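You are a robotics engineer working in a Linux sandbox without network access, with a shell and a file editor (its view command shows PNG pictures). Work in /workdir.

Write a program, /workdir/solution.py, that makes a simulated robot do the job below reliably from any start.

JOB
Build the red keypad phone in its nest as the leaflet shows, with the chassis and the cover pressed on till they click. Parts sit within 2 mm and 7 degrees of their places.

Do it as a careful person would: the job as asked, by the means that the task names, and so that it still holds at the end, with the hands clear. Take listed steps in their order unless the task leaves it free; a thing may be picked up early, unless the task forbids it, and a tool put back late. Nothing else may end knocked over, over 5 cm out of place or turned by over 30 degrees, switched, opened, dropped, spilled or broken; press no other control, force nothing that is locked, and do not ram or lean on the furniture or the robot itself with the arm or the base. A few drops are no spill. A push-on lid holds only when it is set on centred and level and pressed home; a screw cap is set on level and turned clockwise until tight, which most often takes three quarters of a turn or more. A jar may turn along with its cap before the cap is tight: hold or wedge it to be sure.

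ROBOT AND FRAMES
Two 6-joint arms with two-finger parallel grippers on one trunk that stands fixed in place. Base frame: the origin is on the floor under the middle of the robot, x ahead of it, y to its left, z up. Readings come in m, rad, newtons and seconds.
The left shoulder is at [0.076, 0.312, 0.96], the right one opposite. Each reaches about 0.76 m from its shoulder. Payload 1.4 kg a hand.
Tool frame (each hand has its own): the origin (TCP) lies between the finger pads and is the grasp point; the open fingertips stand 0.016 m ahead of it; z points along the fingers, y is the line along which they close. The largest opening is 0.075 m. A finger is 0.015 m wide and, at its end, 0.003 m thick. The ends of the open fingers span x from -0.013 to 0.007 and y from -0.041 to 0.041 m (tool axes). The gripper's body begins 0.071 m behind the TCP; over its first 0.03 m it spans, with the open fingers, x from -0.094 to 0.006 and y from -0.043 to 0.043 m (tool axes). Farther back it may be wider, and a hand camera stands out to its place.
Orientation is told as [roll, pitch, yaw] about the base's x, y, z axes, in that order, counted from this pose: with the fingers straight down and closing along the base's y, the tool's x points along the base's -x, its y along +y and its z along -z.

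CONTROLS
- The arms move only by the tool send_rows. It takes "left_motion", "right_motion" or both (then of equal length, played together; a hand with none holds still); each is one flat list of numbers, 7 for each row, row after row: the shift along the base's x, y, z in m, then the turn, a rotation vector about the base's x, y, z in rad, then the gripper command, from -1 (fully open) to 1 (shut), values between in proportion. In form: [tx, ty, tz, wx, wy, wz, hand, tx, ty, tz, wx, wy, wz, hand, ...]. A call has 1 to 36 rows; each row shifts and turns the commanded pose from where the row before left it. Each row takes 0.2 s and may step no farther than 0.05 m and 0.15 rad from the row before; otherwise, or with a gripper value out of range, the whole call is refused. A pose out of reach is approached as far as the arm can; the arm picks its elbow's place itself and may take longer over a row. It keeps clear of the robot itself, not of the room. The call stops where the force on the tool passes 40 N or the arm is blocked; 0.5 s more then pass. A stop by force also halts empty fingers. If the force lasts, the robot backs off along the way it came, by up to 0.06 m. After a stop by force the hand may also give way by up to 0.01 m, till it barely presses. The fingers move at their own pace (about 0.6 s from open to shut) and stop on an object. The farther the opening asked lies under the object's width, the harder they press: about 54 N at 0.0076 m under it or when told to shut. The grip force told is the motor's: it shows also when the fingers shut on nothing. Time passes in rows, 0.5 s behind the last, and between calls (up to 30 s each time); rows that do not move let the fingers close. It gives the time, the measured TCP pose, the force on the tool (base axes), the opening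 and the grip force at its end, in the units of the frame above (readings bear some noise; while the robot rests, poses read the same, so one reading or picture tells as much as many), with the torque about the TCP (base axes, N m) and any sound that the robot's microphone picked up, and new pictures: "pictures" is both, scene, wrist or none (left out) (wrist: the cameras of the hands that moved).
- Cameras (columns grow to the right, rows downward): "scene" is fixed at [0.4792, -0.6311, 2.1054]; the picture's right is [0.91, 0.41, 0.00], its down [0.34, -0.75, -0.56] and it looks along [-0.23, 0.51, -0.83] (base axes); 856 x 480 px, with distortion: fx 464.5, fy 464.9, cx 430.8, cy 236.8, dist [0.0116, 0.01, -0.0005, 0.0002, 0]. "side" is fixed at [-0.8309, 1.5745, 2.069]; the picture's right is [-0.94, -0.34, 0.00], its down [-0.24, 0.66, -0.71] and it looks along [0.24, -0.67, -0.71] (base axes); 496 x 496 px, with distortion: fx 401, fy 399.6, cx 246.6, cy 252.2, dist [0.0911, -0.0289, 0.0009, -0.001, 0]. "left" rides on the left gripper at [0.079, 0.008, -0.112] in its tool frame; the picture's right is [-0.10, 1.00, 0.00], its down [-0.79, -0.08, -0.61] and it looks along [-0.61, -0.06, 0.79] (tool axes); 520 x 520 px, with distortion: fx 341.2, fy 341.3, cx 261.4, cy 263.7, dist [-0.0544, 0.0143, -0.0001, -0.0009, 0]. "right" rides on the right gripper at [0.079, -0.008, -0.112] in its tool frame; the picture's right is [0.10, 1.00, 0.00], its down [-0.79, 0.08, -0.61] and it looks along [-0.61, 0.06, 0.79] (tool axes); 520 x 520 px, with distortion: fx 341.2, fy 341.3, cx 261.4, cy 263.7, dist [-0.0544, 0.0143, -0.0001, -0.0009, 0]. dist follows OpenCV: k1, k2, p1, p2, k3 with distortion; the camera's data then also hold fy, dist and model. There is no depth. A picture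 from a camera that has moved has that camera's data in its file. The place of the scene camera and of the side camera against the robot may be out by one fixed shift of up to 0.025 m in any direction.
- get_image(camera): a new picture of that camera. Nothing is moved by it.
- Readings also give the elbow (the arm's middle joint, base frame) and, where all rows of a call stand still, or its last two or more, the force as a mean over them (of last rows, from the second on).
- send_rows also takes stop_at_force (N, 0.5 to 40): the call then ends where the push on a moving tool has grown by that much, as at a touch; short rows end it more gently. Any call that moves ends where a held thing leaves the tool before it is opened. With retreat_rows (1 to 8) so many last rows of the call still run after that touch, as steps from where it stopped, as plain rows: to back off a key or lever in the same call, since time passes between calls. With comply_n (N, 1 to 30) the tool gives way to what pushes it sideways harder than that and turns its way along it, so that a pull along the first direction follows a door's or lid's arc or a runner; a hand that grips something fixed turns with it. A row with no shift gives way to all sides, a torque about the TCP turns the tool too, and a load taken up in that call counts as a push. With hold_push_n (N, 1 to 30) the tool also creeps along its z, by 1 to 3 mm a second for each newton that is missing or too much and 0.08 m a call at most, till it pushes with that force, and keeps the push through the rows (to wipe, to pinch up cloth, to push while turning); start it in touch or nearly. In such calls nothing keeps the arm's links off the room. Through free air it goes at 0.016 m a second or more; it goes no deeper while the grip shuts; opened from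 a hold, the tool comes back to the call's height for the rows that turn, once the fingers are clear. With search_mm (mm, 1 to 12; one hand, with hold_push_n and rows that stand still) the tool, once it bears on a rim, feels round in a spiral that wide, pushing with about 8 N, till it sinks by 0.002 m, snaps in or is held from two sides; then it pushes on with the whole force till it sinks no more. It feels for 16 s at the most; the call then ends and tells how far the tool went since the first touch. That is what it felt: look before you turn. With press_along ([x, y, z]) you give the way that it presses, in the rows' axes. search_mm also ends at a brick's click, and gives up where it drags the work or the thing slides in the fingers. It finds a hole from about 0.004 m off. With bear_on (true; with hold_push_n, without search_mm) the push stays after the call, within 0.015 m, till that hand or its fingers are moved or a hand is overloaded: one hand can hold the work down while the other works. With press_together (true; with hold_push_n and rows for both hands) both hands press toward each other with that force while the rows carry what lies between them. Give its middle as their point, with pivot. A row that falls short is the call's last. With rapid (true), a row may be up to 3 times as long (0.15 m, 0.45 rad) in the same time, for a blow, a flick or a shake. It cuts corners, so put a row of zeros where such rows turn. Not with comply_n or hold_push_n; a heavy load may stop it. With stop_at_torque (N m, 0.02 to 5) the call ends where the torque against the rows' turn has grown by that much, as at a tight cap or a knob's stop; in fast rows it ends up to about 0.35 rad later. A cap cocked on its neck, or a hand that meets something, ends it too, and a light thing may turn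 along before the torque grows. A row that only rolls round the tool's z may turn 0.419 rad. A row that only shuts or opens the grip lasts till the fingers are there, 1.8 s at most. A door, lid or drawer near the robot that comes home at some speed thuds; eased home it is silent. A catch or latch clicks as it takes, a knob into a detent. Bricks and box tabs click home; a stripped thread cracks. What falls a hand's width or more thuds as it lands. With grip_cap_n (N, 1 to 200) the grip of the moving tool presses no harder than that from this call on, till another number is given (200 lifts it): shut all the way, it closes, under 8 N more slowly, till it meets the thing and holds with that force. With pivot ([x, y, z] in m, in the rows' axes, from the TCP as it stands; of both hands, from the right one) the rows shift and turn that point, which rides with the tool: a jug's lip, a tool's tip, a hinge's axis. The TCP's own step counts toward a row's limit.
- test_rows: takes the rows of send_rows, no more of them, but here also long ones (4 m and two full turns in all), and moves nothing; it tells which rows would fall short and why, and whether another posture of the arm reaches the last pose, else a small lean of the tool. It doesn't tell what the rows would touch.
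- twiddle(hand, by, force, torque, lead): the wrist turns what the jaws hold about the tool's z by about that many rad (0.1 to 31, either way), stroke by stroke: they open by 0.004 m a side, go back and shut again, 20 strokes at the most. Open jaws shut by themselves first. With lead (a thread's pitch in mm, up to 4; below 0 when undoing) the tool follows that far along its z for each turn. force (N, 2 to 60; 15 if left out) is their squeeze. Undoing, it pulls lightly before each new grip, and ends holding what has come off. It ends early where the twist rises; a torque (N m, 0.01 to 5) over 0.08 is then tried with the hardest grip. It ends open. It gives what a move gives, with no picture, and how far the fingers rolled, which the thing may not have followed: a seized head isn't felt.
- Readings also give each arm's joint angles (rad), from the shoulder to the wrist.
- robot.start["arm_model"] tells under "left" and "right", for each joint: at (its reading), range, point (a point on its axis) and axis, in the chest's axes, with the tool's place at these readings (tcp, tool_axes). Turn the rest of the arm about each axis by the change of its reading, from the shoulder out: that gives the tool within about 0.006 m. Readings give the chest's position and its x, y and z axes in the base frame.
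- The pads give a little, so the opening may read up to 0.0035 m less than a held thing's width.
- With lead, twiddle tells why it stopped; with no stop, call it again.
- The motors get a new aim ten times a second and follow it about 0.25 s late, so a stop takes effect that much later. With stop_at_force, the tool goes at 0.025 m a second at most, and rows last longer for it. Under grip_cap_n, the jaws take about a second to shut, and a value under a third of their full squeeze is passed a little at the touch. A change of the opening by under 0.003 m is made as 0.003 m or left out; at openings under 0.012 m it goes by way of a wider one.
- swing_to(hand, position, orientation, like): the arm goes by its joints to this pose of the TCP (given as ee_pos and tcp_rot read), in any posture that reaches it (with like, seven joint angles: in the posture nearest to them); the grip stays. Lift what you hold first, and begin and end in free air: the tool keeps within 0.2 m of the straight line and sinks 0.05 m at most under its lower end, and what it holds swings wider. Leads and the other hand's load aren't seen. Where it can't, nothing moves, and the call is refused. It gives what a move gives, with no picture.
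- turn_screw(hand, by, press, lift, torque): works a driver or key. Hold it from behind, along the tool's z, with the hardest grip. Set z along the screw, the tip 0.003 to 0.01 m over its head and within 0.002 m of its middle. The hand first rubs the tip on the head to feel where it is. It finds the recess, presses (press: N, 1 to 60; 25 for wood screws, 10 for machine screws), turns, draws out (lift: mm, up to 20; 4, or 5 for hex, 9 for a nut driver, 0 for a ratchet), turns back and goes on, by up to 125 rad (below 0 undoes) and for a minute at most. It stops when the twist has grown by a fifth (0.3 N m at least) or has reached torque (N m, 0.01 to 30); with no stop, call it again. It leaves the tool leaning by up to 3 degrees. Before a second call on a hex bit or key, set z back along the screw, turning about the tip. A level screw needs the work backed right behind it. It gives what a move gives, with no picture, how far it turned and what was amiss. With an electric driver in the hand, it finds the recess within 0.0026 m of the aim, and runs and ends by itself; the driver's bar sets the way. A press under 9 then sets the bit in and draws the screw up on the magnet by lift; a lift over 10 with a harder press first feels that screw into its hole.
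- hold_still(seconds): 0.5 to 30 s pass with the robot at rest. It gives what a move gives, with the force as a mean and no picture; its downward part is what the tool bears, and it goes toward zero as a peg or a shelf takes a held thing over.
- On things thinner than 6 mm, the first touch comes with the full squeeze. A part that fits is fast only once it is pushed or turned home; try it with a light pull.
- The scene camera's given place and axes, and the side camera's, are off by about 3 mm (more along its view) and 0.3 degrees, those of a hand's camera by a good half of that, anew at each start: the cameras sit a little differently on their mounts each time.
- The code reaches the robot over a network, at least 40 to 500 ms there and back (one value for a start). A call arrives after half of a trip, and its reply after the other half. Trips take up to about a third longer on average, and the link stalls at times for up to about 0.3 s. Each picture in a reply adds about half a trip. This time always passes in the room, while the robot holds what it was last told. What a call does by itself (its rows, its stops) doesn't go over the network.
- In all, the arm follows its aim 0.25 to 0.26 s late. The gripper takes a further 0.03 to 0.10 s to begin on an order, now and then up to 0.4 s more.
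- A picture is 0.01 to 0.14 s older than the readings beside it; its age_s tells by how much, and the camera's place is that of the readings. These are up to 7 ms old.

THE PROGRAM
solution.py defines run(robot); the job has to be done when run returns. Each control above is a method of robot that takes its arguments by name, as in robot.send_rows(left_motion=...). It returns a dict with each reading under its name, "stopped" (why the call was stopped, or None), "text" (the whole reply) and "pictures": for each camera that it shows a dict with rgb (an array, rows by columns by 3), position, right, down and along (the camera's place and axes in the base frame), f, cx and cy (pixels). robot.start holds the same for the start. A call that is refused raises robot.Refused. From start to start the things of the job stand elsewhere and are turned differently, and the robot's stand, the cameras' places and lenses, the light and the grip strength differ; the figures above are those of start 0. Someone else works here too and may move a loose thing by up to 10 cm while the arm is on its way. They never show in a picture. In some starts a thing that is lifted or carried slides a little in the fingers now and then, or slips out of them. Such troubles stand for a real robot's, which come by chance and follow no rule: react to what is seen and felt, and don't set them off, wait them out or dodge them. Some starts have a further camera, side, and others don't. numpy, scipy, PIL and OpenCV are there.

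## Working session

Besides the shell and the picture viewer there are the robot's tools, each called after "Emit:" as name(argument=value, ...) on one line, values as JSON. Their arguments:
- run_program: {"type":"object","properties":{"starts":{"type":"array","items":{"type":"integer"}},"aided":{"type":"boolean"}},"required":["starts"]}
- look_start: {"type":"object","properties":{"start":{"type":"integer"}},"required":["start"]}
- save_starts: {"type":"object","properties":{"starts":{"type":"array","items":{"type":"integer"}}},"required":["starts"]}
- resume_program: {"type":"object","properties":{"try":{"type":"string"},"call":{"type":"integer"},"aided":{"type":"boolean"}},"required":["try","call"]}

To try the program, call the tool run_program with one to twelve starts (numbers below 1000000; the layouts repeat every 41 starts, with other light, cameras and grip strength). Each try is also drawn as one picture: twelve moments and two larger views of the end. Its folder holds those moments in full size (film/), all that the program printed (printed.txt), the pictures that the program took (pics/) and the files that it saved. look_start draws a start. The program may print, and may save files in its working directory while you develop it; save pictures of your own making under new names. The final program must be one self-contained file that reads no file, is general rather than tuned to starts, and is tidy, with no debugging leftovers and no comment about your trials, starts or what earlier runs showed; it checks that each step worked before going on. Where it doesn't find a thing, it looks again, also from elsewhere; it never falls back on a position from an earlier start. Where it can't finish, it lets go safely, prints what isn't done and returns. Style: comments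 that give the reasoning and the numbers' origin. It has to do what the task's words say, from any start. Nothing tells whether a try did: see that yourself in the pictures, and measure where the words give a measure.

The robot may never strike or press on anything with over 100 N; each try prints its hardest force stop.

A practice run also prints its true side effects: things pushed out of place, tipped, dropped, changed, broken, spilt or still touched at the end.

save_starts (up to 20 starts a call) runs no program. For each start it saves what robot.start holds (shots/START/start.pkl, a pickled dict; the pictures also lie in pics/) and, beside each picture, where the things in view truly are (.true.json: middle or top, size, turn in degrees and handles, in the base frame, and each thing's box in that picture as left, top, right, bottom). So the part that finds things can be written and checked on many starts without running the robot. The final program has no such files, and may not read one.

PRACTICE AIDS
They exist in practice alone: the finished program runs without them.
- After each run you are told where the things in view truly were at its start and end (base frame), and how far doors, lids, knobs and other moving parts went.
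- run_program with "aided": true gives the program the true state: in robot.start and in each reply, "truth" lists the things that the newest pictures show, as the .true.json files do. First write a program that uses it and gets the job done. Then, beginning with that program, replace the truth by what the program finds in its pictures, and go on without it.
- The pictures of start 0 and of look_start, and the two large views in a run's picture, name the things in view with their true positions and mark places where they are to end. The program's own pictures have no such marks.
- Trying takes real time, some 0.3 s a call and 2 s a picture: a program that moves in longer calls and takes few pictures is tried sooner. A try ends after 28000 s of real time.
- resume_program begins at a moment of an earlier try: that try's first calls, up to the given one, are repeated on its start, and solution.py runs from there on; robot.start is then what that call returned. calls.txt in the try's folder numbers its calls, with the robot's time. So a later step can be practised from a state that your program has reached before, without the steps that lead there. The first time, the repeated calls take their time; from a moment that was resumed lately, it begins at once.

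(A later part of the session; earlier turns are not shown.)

```bash
cd /workdir && ls && wc -l src/*.py dev/*.py tools/*.py && cat build.sh && cat src/10_geom.py src/20_shapes.py
```

```text
build.sh
dev
pics
runs
shots
solution.py
src
start0
tools
view
    62 src/10_geom.py
    87 src/20_shapes.py
    50 src/25_models.py
   306 src/30_vision.py
   112 src/35_find.py
   205 src/40_arm.py
   171 src/50_world.py
    60 src/60_plan.py
   133 src/70_job.py
    47 dev/exp1.py
    18 dev/exp2.py
    18 dev/exp3.py
    55 dev/hooks.py
    13 dev/photo.py
    21 dev/photo2.py
    10 dev/run1.py
     9 tools/a1.py
    18 tools/a2.py
    16 tools/a3.py
    10 tools/a4.py
    17 tools/a5.py
    13 tools/a6.py
    17 tools/a7.py
     7 tools/agree.py
     7 tools/b1.py
    10 tools/b2.py
    17 tools/b3.py
    82 tools/ba.py
    28 tools/boot.py
    25 tools/c1.py
    11 tools/c2.py
    19 tools/c3.py
    27 tools/c4.py
    13 tools/c5.py
    13 tools/c6.py
     7 tools/c7.py
    14 tools/c8.py
    23 tools/crops.py
    23 tools/d1.py
    17 tools/d2.py
    17 tools/d3.py
    65 tools/dev.py
     9 tools/e1.py
    16 tools/e2.py
    54 tools/explib.py
    66 tools/fing.py
    17 tools/k1.py
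    21 tools/k2.py
    11 tools/k3.py
    25 tools/k4.py
    12 tools/k5.py
    15 tools/k6.py
    13 tools/k7.py
    30 tools/kin.py
    38 tools/lib.py
    18 tools/looks.py
    21 tools/plot.py
    12 tools/r2.py
    69 tools/refine.py
    13 tools/v1.py
  2353 total
#!/bin/bash
# usage: build.sh "<python dict args>" [runner]
cd /workdir
{ cat src/[1-8]*.py; echo; echo "CONFIG = dict($1)"; cat dev/hooks.py; cat dev/${2:-run1}.py; } > solution.py
python -c "import ast;ast.parse(open('solution.py').read())"
from collections import namedtuple

import cv2
import numpy as np
from scipy.spatial.transform import Rotation

MM = 0.001
DEG = np.pi / 180
UNITS = np.repeat([MM, DEG], 3)


# ---------------------------------------------------------------- geometry

def turn(vector):
    return Rotation.from_rotvec(vector).as_matrix()


def turn_of(matrix):
    return Rotation.from_matrix(matrix).as_rotvec()


def pose(rotation, position):
    frame = np.eye(4)
    frame[:3, :3], frame[:3, 3] = rotation, position
    return frame


def flat_pose(x, y, z, yaw=0.0):
    return pose(turn([0, 0, yaw]), [x, y, z])


def inverse(frame):
    return pose(frame[:3, :3].T, -frame[:3, :3].T @ frame[:3, 3])


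def apply(frame, points):
    return np.asarray(points) @ frame[:3, :3].T + frame[:3, 3]


def nudged(frame, step):
    """The frame after a shift step[:3] and a turn step[3:] in its own axes."""
    return frame @ pose(turn(step[3:]), step[:3])


def step_between(start, end):
    """The step for which nudged(start, step) is end."""
    relative = inverse(start) @ end
    return np.r_[relative[:3, 3], turn_of(relative[:3, :3])]


def yaw_of(frame):
    return np.arctan2(frame[1, 0], frame[0, 0])


def wrapped(angle):
    return (angle + np.pi) % (2 * np.pi) - np.pi



def nearest_turn(matrix):
    left, _, right = np.linalg.svd(matrix)
    return left @ right

# ------------------------------------------------------------------ shapes

BENCH_Z = 0.740
BENCH, BLUE, NAVY, TEAL = (195, 180, 145), (75, 170, 210), (55, 85, 165), (45, 120, 115)
RED, ORANGE, YELLOW, GREEN = (185, 55, 50), (230, 135, 45), (235, 195, 55), (45, 125, 65)
WHITE, STEEL, PLATE, GREY = (228, 228, 218), (195, 192, 185), (165, 165, 165), (140, 142, 150)
SMOKE, SLATE, BLACK = (70, 65, 65), (60, 60, 60), (40, 40, 42)
GOLD, BRASS = (215, 170, 70), (140, 105, 35)
SIDE_SHADE = 0.6


def slab(length, width, z0, z1, colour, at=(0, 0), radius=0.0, wall=np.inf, trust=1.0):
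    """An upright block; with a wall it is open at the top, like a tray."""
    x, y = at
    return dict(low=(x - length / 2, y - width / 2, z0), high=(x + length / 2, y + width / 2, z1),
                colour=colour, radius=radius, wall=wall, trust=trust)


def patch(length, width, z, colour, at=(0, 0), radius=0.0, trust=1.0):
    return slab(length, width, z, z + 0.02, colour, at, radius, trust=trust)


def disc(diameter, z, colour, at=(0, 0), trust=1.0):
    return patch(diameter, diameter, z, colour, at, diameter / 2, trust)


def ridge(length, width, z, at):
    """The thin wall round a pocket, which shows as a dark line."""
    return patch(length, width, z, None, at, trust=0.6)


class Shape:
    """Upright blocks with rounded corners, and points along their upper and lower rims."""

    def __init__(self, *blocks):
        self.low, self.high, self.radius, self.wall = (np.array([b[key] for b in blocks], float) * MM
                                                       for key in ('low', 'high', 'radius', 'wall'))
        self.colour = np.array([b['colour'] for b in blocks if b['colour'] is not None], float)
        self.middle = (self.low + self.high)[:, :2] / 2
        self.straight = (self.high - self.low)[:, :2] / 2 - self.radius[:, None]
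        self.size = self.high.max(0) - self.low.min(0)
        rows = []
        for number, entry in enumerate(blocks):
            low, high = self.low[number, 2], self.high[number, 2]
            # A lower rim lies in its own shadow and is the less sure one.
            rims = [(high, 1.0)] + [(low, 0.4)] * int(high - low > 0.6 * MM)
            for height, trust in rims * (entry['trust'] > 0):
                for spot, along, spacing in self.rim(number):
                    rows.append([*spot, height, *along, 0, spacing, trust * entry['trust'], number])
        rows = np.array(rows)
        self.points, self.along, self.spacing, self.trust = rows[:, :3], rows[:, 3:6], rows[:, 6], rows[:, 7]
        self.block = rows[:, 8].astype(int)
        self.lines = self.block >= len(self.colour)
        self.lot = (np.arange(len(rows)) * 0.618034) % 1

    def rim(self, number):
        middle, straight, radius = self.middle[number], self.straight[number], self.radius[number]
        spacing = np.clip((straight.max() + radius) / 12, 0.7 * MM, 4 * MM)
        for quarter in range(4):
            out = np.round([np.cos(quarter * np.pi / 2), np.sin(quarter * np.pi / 2)])
            along = np.array([-out[1], out[0]])
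            half = straight @ np.abs(along) - (0.6 * MM if radius == 0 else 0)
            count = int(2 * half / spacing + 0.7)
            for share in (np.arange(count) + 0.5) / max(count, 1):
                yield middle + out * (straight + radius) + along * half * (2 * share - 1), along, spacing
            count = int(radius * np.pi / 2 / spacing + 0.3)
            for angle in (np.arange(count) + 0.5) / max(count, 1) * np.pi / 2:
                ray = out * np.cos(angle) + along * np.sin(angle)
                yield middle + (out + along) * straight + ray * radius, (-ray[1], ray[0]), spacing


FINGER_PIECES = [
    [(5.4, 0, 15.1), (-6.3, 0, 15.1), (6.3, 2.5, 15.6), (-6.3, 2.5, 15.1), (6.4, 7.4, -12.2), (6.4, 0, -12.2),
     (-26.2, 0, -12.2)],
    [(6.4, 7.4, -12.2), (6.4, 0, -12.2), (-26.2, 0, -12.2), (6.8, 25.5, -57), (6.8, 0, -57), (-58, 0, -57),
     (-20, 27, -57)]]
FINGER_OUTLINE = [(5.39, 0, 15.09), (-6.28, 0, 15.08), (-35.6, 0, -25), (6.26, 2.51, 15.56), (6.35, 7.35, -12.16),
                  (6.74, 20.63, -45)]
BODY_BELOW = 0.29


def finger_points(points, side, opening):
    points = np.array(points, float) * MM
    points[:, 1] = side * (points[:, 1] + opening / 2)
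    return points
```

```bash
cd /workdir && cat src/25_models.py src/30_vision.py
```

```text
# The parts as measured in close pictures, in mm. A part's x runs from the earpiece end of the
# phone to its microphone end, and its origin is the middle of its underside.
SHAPES = {
    'left mat': Shape(slab(190, 300, 0, 3, BLUE, radius=8)),
    'right mat': Shape(slab(190, 300, 0, 3, BLUE, radius=8)),
    'nest': Shape(slab(163.1, 91.5, 0, 7.85, PLATE, trust=0), patch(163.1, 91.5, 7.9, PLATE, trust=0.5),
                  patch(9.05, 51.9, 9.1, YELLOW, (-75.45, 0)),
                  *[slab(24.85, 4.75, 8.1, 11.5, BLACK, (x * 54.83, y * 30)) for x in (-1, 1) for y in (-1, 1)],
                  *[slab(4.45, 16.45, 8.1, 11.5, BLACK, (x * 65, y * 19.7)) for x in (-1, 1) for y in (-1, 1)]),
    'face shell': Shape(slab(124.2, 54.2, 0, 4.1, RED, radius=8, wall=1.5),
                        patch(34.8, 33.8, 2.1, SMOKE, (-23.45, 0), 1), patch(2.9, 11.8, 2.1, SMOKE, (-53.4, 0), 1.4),
                        *[patch(6.5, 11.6, 2.1, SMOKE, (7.45 + 8.2 * row, y), 1.2)
                          for row in range(5) for y in (-13, 0, 13)]),
    'earpiece': Shape(slab(9.8, 18, 0.6, 4.5, BLACK), patch(7.85, 15.3, 5.15, STEEL),
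                      *[patch(2, 2.3, 5.3, GOLD, (0, y)) for y in (-5, 5)]),
    'microphone': Shape(slab(9, 12.9, 1.1, 4.85, ORANGE), disc(5.8, 5.25, STEEL)),
    'display': Shape(slab(42, 39.9, 0, 5.05, STEEL, trust=0), patch(42, 39.9, 5.1, STEEL),
                     patch(15.7, 18, 5.35, ORANGE, (13.3, 0)), patch(3.1, 14, 5.4, BLACK, (6.9, 0))),
    'keypad': Shape(slab(44, 42, 0, 4.55, WHITE, trust=0), patch(44, 42, 4.6, WHITE), patch(2.9, 24, 5.1, GREEN, (-20, 0)),
                    *[disc(3.05, 5, GREY, (7.95 * row + 0.4, y)) for row in range(-2, 3) for y in (-13, 0, 13)]),
    'main board': Shape(slab(116.2, 47.3, 0.3, 1.25, GREEN), patch(32, 30, 3.2, STEEL, (-26, 0)),
                        patch(18, 21, 3.2, STEEL, (17, -6.5)), patch(7.7, 8.6, 2.95, STEEL, (54.1, 0))),
    'chassis': Shape(slab(124, 54, 0, 7.1, GREY, radius=8), slab(17.4, 27.6, 7.1, 11, SLATE, (-2.7, 0)),
                     slab(17.5, 27.7, 11, 11.9, STEEL, (-2.7, 0), wall=0.9),
                     *[patch(1.7, 2.7, 11.5, GOLD, (x, y)) for x in (-5.3, -2.7, -0.1) for y in (-4, 4)],
                     *[patch(3.3, 2.1, 7.45, GOLD, (10.7, y)) for y in (-4, 0, 4)],
                     ridge(13.45, 11, 7.65, (-50.8, 15.6)), ridge(15.4, 14.8, 7.65, (-50.8, -8.2)),
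                     ridge(17.3, 26, 7.65, (-33.1, 0)), ridge(12, 17.9, 7.65, (-18.3, 0)),
                     ridge(40.3, 46.1, 7.65, (28, 0)), ridge(10.4, 32, 7.65, (53.4, 0))),
    'vibration motor': Shape(slab(8.9, 16.1, 2.6, 4.2, BRASS), slab(8.9, 16.1, 0.7, 2.6, GREEN),
                             patch(5.2, 12.6, 4.45, PLATE, radius=1)),
    'torch lamp': Shape(slab(11, 9.1, 0.3, 5.45, WHITE), disc(4.2, 5.9, YELLOW)),
    'camera': Shape(slab(13, 13, 1.2, 4.8, BLACK), slab(13, 13, 0, 1.2, GREEN)),
    'aerial': Shape(slab(6.8, 29.9, 0.4, 5.8, ORANGE)),
    'loudspeaker': Shape(slab(14.6, 23.6, 0.5, 5.7, NAVY), patch(9.9, 19.1, 6, SLATE, radius=3.5)),
    'test card': Shape(slab(15.1, 24.9, 0.3, 0.8, TEAL), patch(15.1, 16.8, 0.85, YELLOW, (0, -4.05))),
    'small battery': Shape(slab(38.1, 44.1, 0.5, 5.75, BLACK), patch(7.3, 40.4, 6.3, YELLOW, (-13.55, 0))),
    'battery cover': Shape(slab(124, 54, 0, 8.1, RED, radius=8), disc(6.8, 9.1, WHITE, (-50.6, 15.55)),
                           disc(9.2, 9.5, SMOKE, (-50.8, -8.2))),
}

# Each mat is a kit tray: its parts lie on risers at these spots, about 10 mm over the bench.
RISER_TOP = {'left mat': 10, 'right mat': 10.3}
KITS = {'left mat': {'face shell': (0, -108.1), 'main board': (0, -22.2), 'display': (-42.1, 56),
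                     'keypad': (42.1, 56), 'earpiece': (-42.1, 122.1), 'microphone': (42.1, 122.1)},
        'right mat': {'small battery': (-56, 51.9), 'aerial': (6.1, 51.9), 'loudspeaker': (58.1, 51.9),
                      'camera': (-66.1, 120), 'torch lamp': (-22, 120), 'vibration motor': (22.1, 120),
                      'test card': (66.2, 120)}}

# ------------------------------------------------------------------ seeing

SURE = (0, 0, 0, 0, 0, 0)


def tints(rgb):
    """Colours as log ratios of red and blue to green, which shade leaves alone, and log brightness."""
    logs = np.log(np.asarray(rgb, np.float32) + 12)
    return np.stack([logs[..., 0] - logs[..., 1], logs[..., 2] - logs[..., 1], logs.mean(-1)], -1)


def hues(rgb):
    """Tints with the brightness played down: a shadow can reverse its step at an edge, but not the hue's."""
    return tints(rgb) * np.float32([1, 1, 0.4])


class Thing:
    """A rigid thing: its shape, and its place in the frame of its host.

    The host is what carries it (a mat, the nest, the chassis, a hand), or None for what lies
    on the bench. Pictures may move the place away from the expected one as far as the doubt
    allows: the standard deviations of three shifts (mm) and three turns (degrees), in its own axes.
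    """

    def __init__(self, name, shape, place, doubt=SURE, host=None):
        self.name, self.shape = name, shape
        self.put(place, doubt, host)

    def put(self, place, doubt, host=None):
        self.place, self.expected, self.host = place, place, host
        self.doubt = np.array(doubt, float) * [MM, MM, MM, DEG, DEG, DEG]

    def chain(self):
        return [self] + (self.host.chain() if self.host else [])

    @property
    def frame(self):
        return self.host.frame @ self.place if self.host else self.place


class View:
    """One picture of a hand's camera; the camera is a Thing riding on the hand."""

    def __init__(self, picture, camera, opening):
        self.camera, self.opening, self.cast = camera, opening, np.zeros(3)
        self.rgb = picture['rgb']
        self.size = np.array(self.rgb.shape[1::-1])
        self.focal = np.array([picture['f'], picture.get('fy', picture['f'])])
        self.centre = np.array([picture['cx'], picture['cy']])
        self.dist = np.array(picture.get('dist', np.zeros(5)), float)
        self.smooth = cv2.GaussianBlur(self.rgb.astype(np.float32), (0, 0), 0.6)
        self.free = self.free_of_hand()
        # How much darker a pixel is than its surroundings, scaled to compare with the step at an edge.
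        light = np.log(self.smooth.mean(2) + 12)
        self.darkness = 250 * (cv2.GaussianBlur(light, (0, 0), 2.5) - cv2.GaussianBlur(light, (0, 0), 0.9))

    def pixels(self, points):
        """Where points, given in the camera's axes, show in the picture."""
        depth = np.maximum(points[..., 2], 1e-3)
        x, y = np.clip(points[..., 0] / depth, -2, 2), np.clip(points[..., 1] / depth, -2, 2)
        k1, k2, p1, p2, k3 = self.dist
        r2 = x * x + y * y
        gain = 1 + r2 * (k1 + r2 * (k2 + r2 * k3))
        bent = np.stack([x * gain + 2 * p1 * x * y + p2 * (r2 + 2 * x * x),
                         y * gain + p1 * (r2 + 2 * y * y) + 2 * p2 * x * y], -1)
        return bent * self.focal + self.centre

    def project(self, points):
        return self.pixels(apply(inverse(self.camera.frame), points))

    def free_of_hand(self, margin=3):
        """Mask of the pixels that neither fingers nor gripper body hide."""
        hidden = np.zeros(self.rgb.shape[:2], np.uint8)
        for side in (-1, 1):
            for piece in FINGER_PIECES:
                corners = finger_points(piece, side, self.opening)
                outline = self.pixels(apply(inverse(self.camera.place), corners))
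                cv2.fillConvexPoly(hidden, cv2.convexHull(np.round(outline).astype(np.int32)), 1)
        hidden[int(self.centre[1] + BODY_BELOW * self.focal[1]):] = 1
        hidden[[0, -1]] = hidden[:, [0, -1]] = 1
        return cv2.dilate(hidden, np.ones((2 * margin + 1,) * 2, np.uint8)) == 0

    def shows(self, pixels):
        index = np.clip(np.round(pixels), 0, self.size - 1).astype(int)
        return self.free[index[..., 1], index[..., 0]]

    def colours(self, pixels):
        grid = pixels.astype(np.float32)
        return cv2.remap(self.smooth, grid[..., 0], grid[..., 1], cv2.INTER_CUBIC,
                         borderMode=cv2.BORDER_REPLICATE)


def cast(things, origin, rays):
    """Trace rays through the things' blocks: (length, colour, thing index) of the first hits."""
    length = np.where(rays[:, 2] < 0, (BENCH_Z - origin[2]) / np.minimum(rays[:, 2], -1e-6), 1e3)
    colour = np.tile(np.array(BENCH, float), (len(rays), 1))
    owner = np.full(len(rays), -1)
    for number, thing in enumerate(things):
        shape, back = thing.shape, inverse(thing.frame)
        start = apply(back, origin)
        local = rays @ back[:3, :3].T
        rate = 1 / np.where(np.abs(local) < 1e-9, 1e-9, local)
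        a, b = (shape.low.min(0) - start) * rate, (shape.high.max(0) - start) * rate
        near = np.nonzero(np.minimum(a, b).max(1) <= np.maximum(a, b).min(1))[0]
        if not len(near):
            continue
        low, high, middle, straight, radius, wall = (values[:len(shape.colour)] for values in (
            shape.low, shape.high, shape.middle, shape.straight, shape.radius, shape.wall))
        a, b = (low - start) * rate[near, None], (high - start) * rate[near, None]
        entries = np.minimum(a, b)
        entry, leave = entries.max(2), np.maximum(a, b).min(2)
        on_top = entries[..., 2] == entry
        # How far inside the rounded outline the ray is, on entering and on leaving a block.
        inside = []
        for way in (entry, leave):
            beyond = np.abs(start[:2] + way[..., None] * local[near, None, :2] - middle) - straight
            outside = np.maximum(beyond, 0)
            inside.append(radius - np.hypot(outside[..., 0], outside[..., 1]) - np.minimum(beyond.max(2), 0))
        hits = (entry <= leave) & (entry > 0) & (np.maximum(*inside) > -1e-7)
        hollow = inside[0] > wall
        on_top = np.where(hollow, inside[1] > 1e-6, on_top)
        entry = np.where(hits, np.where(hollow, leave, entry), np.inf)
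        block, rows = entry.argmin(1), np.arange(len(near))
        first = entry[rows, block] < length[near]
        rows, block, near = rows[first], block[first], near[first]
        length[near], owner[near] = entry[rows, block], number
        colour[near] = shape.colour[block] * np.where(on_top[rows, block], 1, SIDE_SHADE)[:, None]
    return length, colour, owner


class Edges:
    """The points of the things' edges that a view should show, with the colour step at each."""

    def __init__(self, view, things, tracked=None):
        self.view, self.things = view, things
        camera = view.camera.frame
        found = []
        for number, thing in enumerate(things):
            if tracked is not None and thing not in tracked:
                continue
            shape, to_camera = thing.shape, inverse(camera) @ thing.frame
            points = apply(to_camera, shape.points)
            pixels = view.pixels(points)
            along = view.pixels(apply(to_camera, shape.points + shape.along * shape.spacing[:, None])) - pixels
            spacing = np.linalg.norm(along, axis=1) + 1e-9
            # About one point in 3.5 px: closer ones would only repeat each other.
            keep = (points[:, 2] > 0.03) & view.shows(pixels) & (shape.lot < spacing / (3.5 if shape.size[0] > 0.03 else 1.5))
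            normal = along[keep, ::-1] / spacing[keep, None] * [-1, 1]
            found.append((np.full(keep.sum(), number), np.nonzero(keep)[0], points[keep], normal, shape.lines[keep]))
        owner, index, points, normal, lines = (np.concatenate(column) for column in zip(*found))
        across = np.array([-2.2, -0.7, 0.7, 2.2])
        rays = np.repeat((points / points[:, 2:])[:, None], 4, 1)
        rays[..., :2] += normal[:, None] * across[:, None] / view.focal
        depth, colour, hit = cast(things, camera[:3, 3], rays.reshape(-1, 3) @ camera[:3, :3].T)
        depth, colour, hit = depth.reshape(-1, 4), colour.reshape(-1, 4, 3), hit.reshape(-1, 4)
        steps = np.diff(hues(colour), axis=1)
        # The three steps' strengths, in brightness or in hue, on the scale of the colour values.
        sizes = np.maximum(np.linalg.norm(np.diff(colour, axis=1), axis=2), 300 * np.linalg.norm(steps[..., :2], axis=2))
        strength, beside = sizes[:, 1], sizes[:, [0, 2]].max(1)
        seen = (hit[:, 1:3] == owner[:, None]).any(1) & (depth[:, 1:3].min(1) > points[:, 2] - 1.5 * MM)
        # A second edge right beside this one would pull it off its place.
        keep = seen & np.where(lines, sizes.max(1) < 45, (strength > 45) & (beside < 0.6 * strength))
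        strength[lines] = 120
        self.owner, self.index, self.normal = owner[keep], index[keep], normal[keep]
        self.lines = lines[keep]
        self.step = steps[keep, 1] / (np.linalg.norm(steps[keep, 1], axis=1, keepdims=True) + 1e-9)
        self.trust = np.minimum(strength[keep] / 120, 1) / (1 + 3 * beside[keep] / strength[keep])
        self.local = np.zeros((len(self.owner), 3))
        for number in np.unique(self.owner):
            mine = self.owner == number
            self.local[mine] = things[number].shape.points[self.index[mine]]
            self.trust[mine] *= things[number].shape.trust[self.index[mine]]

    def in_camera(self):
        points, back = np.zeros_like(self.local), inverse(self.view.camera.frame)
        for number in np.unique(self.owner):
            mine = self.owner == number
            points[mine] = apply(back @ self.things[number].frame, self.local[mine])
        return points

    def search(self, reach):
        """Find each edge in the picture, up to reach pixels to either side."""
        pixels = self.view.pixels(self.in_camera())
        across = np.arange(-reach - 1, reach + 1.01, 0.5)
        line = pixels[:, None] + self.normal[:, None] * across[:, None]
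        sideways = (self.normal[:, ::-1] * [1, -1])[:, None]
        profile = sum(self.view.colours(line + sideways * shift) for shift in (-1, 0, 1)) / 3
        size = np.linalg.norm(profile[:, 2:] - profile[:, :-2], axis=2)
        hue = hues(np.maximum(profile, 0))
        slope = cv2.blur(hue[:, 2:] - hue[:, :-2], (3, 1))
        match = (slope * self.step[:, None]).sum(2) / (np.linalg.norm(slope, axis=2) + 1e-6)
        score = size * np.clip(0.3 + match, 0, 1)
        if self.lines.any():
            grid = line[self.lines, 1:-1].astype(np.float32)
            score[self.lines] = cv2.remap(self.view.darkness, grid[..., 0], grid[..., 1], cv2.INTER_CUBIC).clip(0)
        middle = score[:, 1:-1]
        peaks = (middle >= score[:, :-2]) & (middle > score[:, 2:]) & self.view.shows(line[:, 2:-2])
        ranked = np.sqrt(middle) * peaks * np.exp(-0.5 * (across[2:-2] / reach) ** 2)
        best, rows = ranked.argmax(1) + 1, np.arange(len(pixels))
        before, peak, after = score[rows, best - 1], score[rows, best], score[rows, best + 1]
        fine = np.clip(0.25 * (before - after) / np.minimum(before - 2 * peak + after, -1e-6), -0.5, 0.5)
        self.found = pixels + self.normal * (across[best + 1] + fine)[:, None]
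        self.weight = self.trust * (ranked.max(1) > 0) * np.clip((peak - 4) / 16, 0, 1)

    def misses(self):
        return ((self.view.pixels(self.in_camera()) - self.found) * self.normal).sum(1)

    def slopes(self, free):
        """How each miss changes with a step of each of the free things."""
        camera, points = self.view.camera, self.in_camera()
        push = np.c_[self.normal * self.view.focal, np.zeros(len(points))] / points[:, 2:]
        push[:, 2] = -(push[:, :2] * points[:, :2]).sum(1) / points[:, 2]
        columns = []
        for thing in free:
            moved = np.array([thing in other.chain() for other in self.things], float)[self.owner]
            moved -= thing in camera.chain()
            to_thing = inverse(thing.frame) @ camera.frame
            local_push = push @ to_thing[:3, :3].T * moved[:, None]
            columns += [local_push, np.cross(apply(to_thing, points), local_push)]
        return np.hstack(columns)

    def agreement(self, thing=None, within=1.0):
        """(share, number) of the expected edge points that the picture has where they should be."""
        mine = np.ones(len(self.owner), bool) if thing is None else self.owner == self.things.index(thing)
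        good = (np.abs(self.misses()) < within) & (self.weight > 0.25 * self.trust) & mine
        return self.trust[good].sum() / max(self.trust[mine].sum(), 1e-6), int(good.sum())


def fit(view, things, free, reaches, tracked=None):
    """Move the free things, within their doubt, till the edges lie on those of the picture."""
    firmness = np.concatenate([1 / np.maximum(thing.doubt, 1e-7) ** 2 for thing in free])
    for number, reach in enumerate(reaches):
        if number == 0 or reaches[number - 1] > 3:
            edges = Edges(view, things, tracked)
        if len(edges.owner) < 8:
            return None
        edges.search(reach)
        for scale in (reach / 2, reach / 3, reach / 4):
            misses, slopes = edges.misses(), edges.slopes(free)
            # Neighbouring points err together, so each counts as if it were good to a pixel only.
            weight = edges.weight / (1 + (misses / scale) ** 2) ** 2 / max(1, reach / 3) ** 2
            off = np.concatenate([step_between(thing.expected, thing.place) for thing in free])
            normal = slopes.T @ (slopes * weight[:, None]) + np.diag(firmness)
            steps = -np.linalg.solve(normal, slopes.T @ (weight * misses) + firmness * off)
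            for thing, step in zip(free, steps.reshape(-1, 6)):
                thing.place = nudged(thing.place, step)
    edges.spread = np.linalg.inv(normal)
    return edges


def likeness(edges, points, pick, blur):
    """How well the picture bears out the picked edge points, for each set of places in the camera's axes."""
    view = edges.view
    blurred = cv2.GaussianBlur(hues(view.smooth), (0, 0), blur)
    slope = np.dstack([cv2.Sobel(blurred, -1, 1, 0), cv2.Sobel(blurred, -1, 0, 1)]) / 8
    slope *= view.free[..., None] / (np.linalg.norm(slope, axis=2, keepdims=True) + 0.035 / blur)
    dark = cv2.GaussianBlur(view.darkness.clip(0), (0, 0), 0.7 * blur)
    slope = np.dstack([slope, view.free * dark / (dark + 10)])
    wanted = np.c_[(edges.normal[pick, :, None] * edges.step[pick, None]).reshape(-1, 6), edges.lines[pick]]
    wanted = wanted.astype(np.float32)
    scores = []
    for batch in np.array_split(points, 1 + len(points) // 500):
        index = np.clip(np.round(view.pixels(batch)), 0, view.size - 1).astype(int)
        scores.append(np.maximum(np.einsum('tpc,pc->tp', slope[index[..., 1], index[..., 0]], wanted), 0).mean(1))
    return np.concatenate(scores)


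def strongest(edges, count):
    """A spread of the most trusted edge points."""
    return np.argsort(-edges.trust * (1 + np.cos(np.arange(len(edges.trust)) * 2.4)))[:count]


def camera_turns(view, things, span, tracked=None, count=3):
    """The turns of the camera, up to span about each axis, that best lay the edges on the picture."""
    edges = Edges(view, things, tracked)
    if len(edges.owner) < 8:
        return []
    pick = strongest(edges, 220)
    # 0.8 degrees are 5 px, the width of the blurred edges; a roll moves them half as far.
    tilts, rolls = (np.arange(-round(span / step), round(span / step) + 1) * step
                    for step in (0.8 * DEG, 1.6 * DEG))
    turns = np.stack(np.meshgrid(tilts, tilts, rolls), -1).reshape(-1, 3)
    scores = likeness(edges, edges.in_camera()[pick].astype(np.float32) @ turn(turns).astype(np.float32), pick, 2.5)
    best = []
    while len(best) < count and scores.max() > 0:
        best.append(turns[scores.argmax()])
        scores[np.linalg.norm((turns - best[-1]) * [1, 1, 0.5], axis=1) < 1.7 * DEG] = 0
    return best


def slide_to_fit(view, things, part):
    """Try the part at all shifts and turns in its own plane, up to three times its doubt, and keep the best."""
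    edges = Edges(view, things, [part])
    if len(edges.owner) < 4:
        return
    pick = strongest(edges, 120)
    # Steps of about a pixel at the part's rim.
    pace = np.array([0.4 * MM, 0.4 * MM, 0.8 * MM / np.hypot(*part.shape.size[:2])])
    doubt = np.maximum(part.doubt[[0, 1, 5]], pace / 3)
    counts = np.minimum(np.round(3 * doubt / pace), [12, 12, 6])
    steps = np.stack(np.meshgrid(*[np.arange(-count, count + 1) for count in counts]), -1).reshape(-1, 3) * pace
    moved = edges.local[pick] @ turn(steps[:, 2:] * [0, 0, -1]) + (steps * [1, 1, 0])[:, None]
    scores = likeness(edges, apply(inverse(view.camera.frame) @ part.frame, moved).astype(np.float32), pick, 0.7)
    x, y, yaw = steps[(scores * (1 - 0.01 * ((steps / doubt) ** 2).sum(1))).argmax()]
    part.place = part.place @ flat_pose(x, y, 0, yaw)
```

```bash
cd /workdir && cat src/35_find.py src/40_arm.py
```

```text
# ----------------------------------------------------------------- finding

def colour_cast(views):
    """What a camera adds to the tints, judged by the bench, which fills most of a view from above."""
    seen = np.concatenate([tints(view.smooth[view.free][::7]) for view in views]) - tints(BENCH)
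    cast_now = np.zeros(3)
    for width in (0.25, 0.15, 0.08):
        cast_now = np.median(seen[np.abs(seen - cast_now)[:, :2].max(1) < width], 0)
    return cast_now


def unlikeness(seen, colour):
    """0 for the same colour, 1 for another one. Glare pales strong colours, shadows darken all."""
    wanted = tints(colour)
    off = seen - wanted
    spread = 0.09 + 0.3 * np.hypot(wanted[..., 0], wanted[..., 1])
    return 1 - np.exp(-0.5 * ((off[..., :2] ** 2).sum(-1) / spread ** 2 + (off[..., 2] / 0.55) ** 2))


def sightings(view, group, others, area, cell, count=3):
    """Likely places (score, frame) of group[0], with what it carries, in the area (x0, x1, y0, y1).

    The picture is laid flat on the level of the thing's top, and the thing's colours as seen
    from above are slid over it at every turn. A cell counts as far as it looks more like the
    thing than like the grounds; a band round the thing counts against it if it looks alike too.
    """
    thing = group[0]
    frame, size = thing.frame, thing.shape.size
    radius = np.hypot(*size[:2]) / 2 + 3 * cell
    half = int(radius / cell)
    xs, ys = (np.arange(low - half * cell, high + half * cell, cell) for low, high in (area[:2], area[2:]))
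    level = frame[2, 3] + thing.shape.high[0, 2]
    grid = np.stack(np.broadcast_arrays(xs[:, None], ys, level), -1)
    pixels, eye = view.project(grid), view.camera.frame[:3, 3]
    seen, shown = tints(view.colours(pixels)) - view.cast, view.shows(pixels)
    behind = cast(others, eye, (grid - eye).reshape(-1, 3))[1].reshape(grid.shape)
    grounds = [behind, BENCH] + [BLUE] * bool(others and thing.name not in KITS)
    ground = np.min([unlikeness(seen, colour) for colour in grounds], 0)

    steps = np.arange(-2 * half, 2 * half + 1) * cell / 2
    spots = apply(frame, np.stack(np.broadcast_arrays(steps[:, None], steps, size[2]), -1).reshape(-1, 3))
    above = frame[:3, 3] + [0, 0, 50]
    _, colours, owner = cast(group, above, spots - above)
    covered = (owner >= 0).reshape(len(steps), -1).astype(np.float32)
    palette, which, amount = np.unique(colours[owner >= 0], axis=0, return_inverse=True, return_counts=True)
    layers = []
    for number, colour in enumerate(palette):
        gain = (ground - unlikeness(seen, colour)) * shown
        if amount[number] >= 8:
            stencil = np.zeros(len(owner), np.float32)
            stencil[np.nonzero(owner >= 0)[0][which.ravel() == number]] = 1
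            # The small marks tell which way round the thing lies, so they count the more.
            layers.append((gain, stencil.reshape(covered.shape) * min(3, float(amount.max() / amount[number]) ** 0.5)))
        if number == amount.argmax():
            layers.append((-np.maximum(gain, 0), cv2.dilate(covered, np.ones((9, 9))) - covered))

    turn_step = min(15 * DEG, 1.5 * cell / radius)
    yaws = np.linspace(-np.pi, np.pi, 2 * int(np.pi / turn_step), endpoint=False)
    best, best_yaw = -np.inf, 0
    for yaw in yaws:
        warp = cv2.getRotationMatrix2D((2 * half, 2 * half), yaw / DEG, 1)
        score = sum(cv2.matchTemplate(gain.astype(np.float32), cv2.blur(cv2.warpAffine(stencil, warp, covered.shape),
                                                                        (3, 3))[::2, ::2], cv2.TM_CCORR)
                    for gain, stencil in layers) / covered.sum() * 4
        best, best_yaw = np.maximum(best, score), np.where(score > best, yaw, best_yaw)
    found = []
    rows, columns = np.indices(best.shape)
    while len(found) < count and best.max() > 0.1:
        row, column = np.unravel_index(best.argmax(), best.shape)
        found.append((best.max(), flat_pose(xs[row + half], ys[column + half], frame[2, 3], best_yaw[row, column])))
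        best[np.hypot(rows - row, columns - column) * cell < size[:2].min() / 2 + cell] = 0
    return found


def settle_camera(views):
    """Correct the camera's place on the hand by the outline of the open fingers in these views."""
    view, camera = views[0], views[0].camera
    # The dark fingers stay put while the ground changes, so the brightest picture shows them clean.
    bright = np.max([other.smooth.max(2) for other in views], 0)
    corners = np.array([finger_points(FINGER_OUTLINE, side, view.opening) for side in (-1, 1)])
    spots = [(a, b, share) for a, b, count in ((0, 1, 5), (1, 2, 25), (3, 4, 20), (4, 5, 15), (0, 3, 2))
             for share in np.linspace(0.15, 0.8, count)]
    points = np.concatenate([[side[a] + (side[b] - side[a]) * share for a, b, share in spots] for side in corners])
    ahead = points + 1e-3 * np.concatenate([[side[b] - side[a] for a, b, _ in spots] for side in corners])
    inner = np.repeat([finger_points([(0, 2, -10)], side, view.opening)[0] for side in (-1, 1)], len(spots), 0)
    given, step = camera.place, np.zeros(6)
    firmness = np.repeat([1 / (1.5 * MM) ** 2, 1 / (0.17 * DEG) ** 2], 3)

    def shown(where, step):
        return view.pixels(apply(inverse(nudged(given, step)), where))

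    for reach in (14, 10, 8, 6, 4, 3, 2, 2):
        pixels = shown(points, step)
        normal = (shown(ahead, step) - pixels)[:, ::-1] * [-1, 1]
        normal *= np.sign(((pixels - shown(inner, step)) * normal).sum(1, keepdims=True))
        normal /= np.linalg.norm(normal, axis=1, keepdims=True)
        across = np.arange(-reach, reach + 0.01, 0.25)
        grid = (pixels[:, None] + normal[:, None] * across[:, None]).astype(np.float32)
        profile = cv2.remap(bright, grid[..., 0], grid[..., 1], cv2.INTER_CUBIC)
        rise = np.gradient(profile, axis=1) * (profile < 170)
        peak = np.maximum(rise - 0.7 * rise.max(1, keepdims=True), 0) + 1e-9
        peak *= np.abs(across - across[rise.argmax(1), None]) < 1.5
        misses = -(peak * across).sum(1) / peak.sum(1)
        weight = 4 * (rise.max(1) > 4) / (1 + (misses / (reach / 8 + 0.1)) ** 2)
        slopes = np.stack([((shown(points, step + 1e-5 * unit) - pixels) * normal).sum(1) / 1e-5 for unit in np.eye(6)], 1)
        step -= np.linalg.solve(slopes.T @ (slopes * weight[:, None]) + np.diag(firmness),
                                slopes.T @ (weight * misses) + firmness * step)
    camera.put(nudged(given, step), SURE, camera.host)
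    for other in views:
        other.free = other.free_of_hand()


# -------------------------------------------------------------------- arms

DOWN = np.diag([-1.0, 1.0, -1.0])       # the tool's axes at roll = pitch = yaw = 0
JOINTS = [0, 1, 3, 4, 5, 6]             # the third of the seven readings is no joint
FULL_OPENING = 0.075
TRAVEL_Z = BENCH_Z + 0.065              # the TCP's height between places: the tips pass 20 mm over the phone
# How far a joint's command runs ahead before the joint follows (friction, and play in the base joint).
SLACK = np.array([6.0, 9.0, 5.5, 5.0, 4.5, 4.0]) * 1e-3


class Trouble(Exception):
    """A step didn't work."""


class Lost(Trouble):
    """A part is not where it was, or has left the fingers."""


def tool_axes(yaw, lean=0.0):
    """Fingers down, closing along y at yaw 0, and leaning away from the camera about the closing axis."""
    return turn([0, 0, yaw]) @ turn([0, -lean, 0]) @ DOWN


def raised(frame, height):
    return flat_pose(0, 0, height) @ frame


def line(start, end, pace, least=1):
    """Frames from start (left out) to end, at most pace metres and 0.12 rad apart."""
    shift, swing = end[:3, 3] - start[:3, 3], turn_of(end[:3, :3] @ start[:3, :3].T)
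    count = max(least, int(np.ceil(max(np.linalg.norm(shift) / pace, np.linalg.norm(swing) / 0.12))))
    return [pose(turn(swing * share) @ start[:3, :3], start[:3, 3] + shift * share)
            for share in np.arange(1, count + 1) / count]


class Arm:
    """One arm: its kinematics, its readings, and where its hand truly is."""

    def __init__(self, robot, side):
        self.robot, self.side = robot, side
        start, model = robot.start, robot.start['arm_model'][side]
        chest = pose(np.array(start['chest axes']).T, start['chest position'])
        self.zero, self.limits = np.array(model['at'])[JOINTS], np.array(model['range'])[JOINTS]
        self.pivots = apply(chest, np.array(model['point'])[JOINTS])
        axes = np.array(model['axis'])[JOINTS] @ chest[:3, :3].T
        self.axes = axes / np.linalg.norm(axes, axis=1, keepdims=True)
        self.tool = chest @ pose(nearest_turn(np.array(model['tool_axes']).T), model['tcp'])
        self.hand = Thing(side + ' hand', None, np.eye(4))
        self.error = np.zeros(6)
        self.note(start)
        picture = start['pictures'][side]
        lens = pose(nearest_turn(np.c_[picture['right'], picture['down'], picture['along']]), picture['position'])
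        self.camera = Thing(side + ' camera', None, inverse(self.read) @ lens, SURE, self.hand)
        self.cast = np.zeros(3)
        self.aim, self.grip, self.strain = self.read, -1.0, np.zeros(6)

    def forward(self, joints):
        """The tool's frame at these joint angles, and its motion per joint (shift over turn)."""
        frame, axes, pivots = np.eye(4), [], []
        for axis, pivot, rotation in zip(self.axes, self.pivots, turn(self.axes * (joints - self.zero)[:, None])):
            axes.append(frame[:3, :3] @ axis)
            pivots.append(apply(frame, pivot))
            frame = frame @ pose(rotation, pivot - rotation @ pivot)
        frame = frame @ self.tool
        return frame, np.c_[np.cross(axes, frame[:3, 3] - pivots), axes].T

    def solve(self, frame):
        """The joint angles for a tool frame, elbow up, or None if it is out of reach."""
        joints = np.array([0, 0.7, 1.4, 0.8, np.pi / 2, 0])
        heading = np.arctan2(*(frame[:2, 3] - self.pivots[0, :2])[::-1])
        joints[0] = heading * self.axes[0, 2]
        rest = self.forward(joints)
        joints[5] = wrapped(yaw_of(frame) - yaw_of(rest[0])) * np.sign(rest[1][5, 5])
        for _ in range(25):
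            now, motion = self.forward(joints)
            miss = np.r_[frame[:3, 3] - now[:3, 3], turn_of(frame[:3, :3] @ now[:3, :3].T)]
            if np.abs(miss).max() < 1e-5:
                return joints
            step = motion.T @ np.linalg.solve(motion @ motion.T + 1e-6 * np.eye(6), miss)
            joints = np.clip(joints + step * min(1, 0.5 / np.abs(step).max()), *self.limits.T)
        return None

    def room(self, frame):
        """How far (rad) the joints stay from their limits and the elbow from straight, at a true pose."""
        joints = self.solve(self.read_of(frame))
        if joints is None:
            return -1.0
        return min((joints - self.limits[:, 0]).min(), (self.limits[:, 1] - joints).min(), (joints[2] - 0.4) / 2)

    # The hand's error against its reading is nearly constant in the upright plane of the arm.

    def plane(self, frame):
        return turn([0, 0, np.arctan2(*(frame[:2, 3] - self.pivots[0, :2])[::-1])])

    def true_of(self, read, sign=1):
        plane, error = self.plane(read), sign * self.error
        return pose(turn(plane @ error[3:]) @ read[:3, :3], read[:3, 3] + plane @ error[:3])

    def read_of(self, true):
        return self.true_of(true, -1)

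    def learn_error(self, read):
        plane, true = self.plane(read), self.hand.place
        self.error = np.r_[(true[:3, 3] - read[:3, 3]) @ plane, turn_of(true[:3, :3] @ read[:3, :3].T) @ plane]

    def note(self, reply):
        self.reply, self.opening = reply, reply[self.side + '_opening']
        self.read = pose(Rotation.from_euler('xyz', reply[self.side + '_tcp_rot']).as_matrix() @ DOWN,
                         reply[self.side + '_ee_pos'])
        self.hand.place = self.true_of(self.read)

    def send(self, aims, opening=None, **options):
        """Command these frames, one a row, and return the view at the end."""
        if opening is not None:
            self.grip = float(np.clip(1 - 2 * opening / FULL_OPENING, -1, 1))
        for first in range(0, len(aims), 36):
            rows = []
            for aim in aims[first:first + 36]:
                # The robot takes rows to 0.1 mm, so the running sum is kept of the rounded ones.
                row = np.round(np.r_[aim[:3, 3] - self.aim[:3, 3], turn_of(aim[:3, :3] @ self.aim[:3, :3].T)], 4)
                self.aim = pose(turn(row[3:]) @ self.aim[:3, :3], self.aim[:3, 3] + row[:3])
                rows += row.tolist() + [self.grip]
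            last = first + 36 >= len(aims)
            reply = self.robot.send_rows(**{self.side + '_motion': rows, 'pictures': 'wrist' if last else 'none', **options})
            self.note(reply)
            if reply['stopped'] or 'out of reach' in reply['text'] or 'hold_push_n' in options:
                self.aim, self.strain = self.read, np.zeros(6)
                if 'left the tool' in (reply['stopped'] or ''):
                    raise Lost('it slipped out of the fingers')
                break
        return reply

    def view(self):
        picture = self.reply['pictures'].get(self.side) or self.robot.get_image(camera=self.side)['pictures'][self.side]
        view = View(picture, self.camera, self.opening)
        view.cast, view.read = self.cast, self.read
        return view

    def route(self, target):
        """Frames up to the travel height, across by the joints, and down to the true pose target."""
        end = self.read_of(target)
        if np.linalg.norm(step_between(self.aim, end) * [1, 1, 0, 0.03, 0.03, 0.03]) < 0.02:
            return line(self.aim, end, 0.02)
        level = TRAVEL_Z - self.error[2]
        up, over = (raised(frame, max(0, level - frame[2, 3])) for frame in (self.aim, end))
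        first, last = self.solve(up), self.solve(over)
        if first is None or last is None:
            raise Trouble('out of reach')
        count = int(max(np.linalg.norm(over[:3, 3] - up[:3, 3]) / 0.036,
                        (np.abs(last - first) @ [1, 0, 0.3, 0.5, 0.5, 1]) / 0.125)) + 2
        frames = line(self.aim, up, 0.015) if up[2, 3] > self.aim[2, 3] else []
        for share in np.arange(1, count + 1) / count:
            frame = self.forward(first + (last - first) * share)[0]
            frame = raised(frame, max(0, level - frame[2, 3]))
            frames += line(frames[-1] if frames else self.aim, frame, 0.045)
        return frames + (line(over, end, 0.015, 2) if over[2, 3] > end[2, 3] else [])

    def travel(self, target, opening=None, **options):
        aims = self.route(target)
        ways = np.diff([self.solve(frame) for frame in ([self.aim] + aims)[-2:]], axis=0)[0]
        self.strain = np.clip(ways / SLACK / 2, -1, 1)
        return self.send(aims + aims[-1:], opening, **options)

    def adjust(self, target, opening=None, **options):
        """A small move of the hand to the true pose target.

        A joint that is to move against the way it is strained gets its slack added, so that
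        all joints set off together and the hand goes straight.
        """
        true, commanded = self.hand.place, self.solve(self.aim)
        if commanded is None:
            raise Trouble('out of reach')
        wanted, now = self.solve(self.read_of(target)), self.solve(self.read)
        if wanted is None or now is None:
            raise Trouble('out of reach')
        way = wanted - now
        want = np.tanh(way / 0.002)
        taken_up = 0.7 * (want - self.strain) * np.abs(want)
        self.strain = self.strain + taken_up / 0.7
        start = commanded + taken_up * SLACK
        count = 2 + int(np.linalg.norm(target[:3, 3] - true[:3, 3]) / 0.005 + np.abs(way).max() / 0.08)
        aims = [self.forward(start + way * share)[0] for share in np.arange(1, count + 1) / count]
        return self.send(aims + aims[-1:], opening, **options)

    def miss(self, target):
        """How far (mm) the hand is from a true pose: along and across its jaws, and in height."""
        off = self.hand.place[:3, 3] - target[:3, 3]
        across = target[:3, 1]
        return np.array([off @ np.cross(across, [0, 0, -1]), off @ across, off[2]]) / MM

    def reach(self, target, within, tries=5):
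        """Adjust until the readings put the hand within so many mm of the target."""
        for number in range(tries):
            self.adjust(target, pictures='none')
            if (np.abs(self.miss(target)) < within).all():
                break
        return number + 1

    def relax(self, rows, opening, **options):
        """Take the strain off the joints, so that none breaks loose, and then work the fingers."""
        self.strain = np.zeros(6)
        self.send([self.read], pictures='none')
        return self.send([self.aim] * rows, opening, **options)
```

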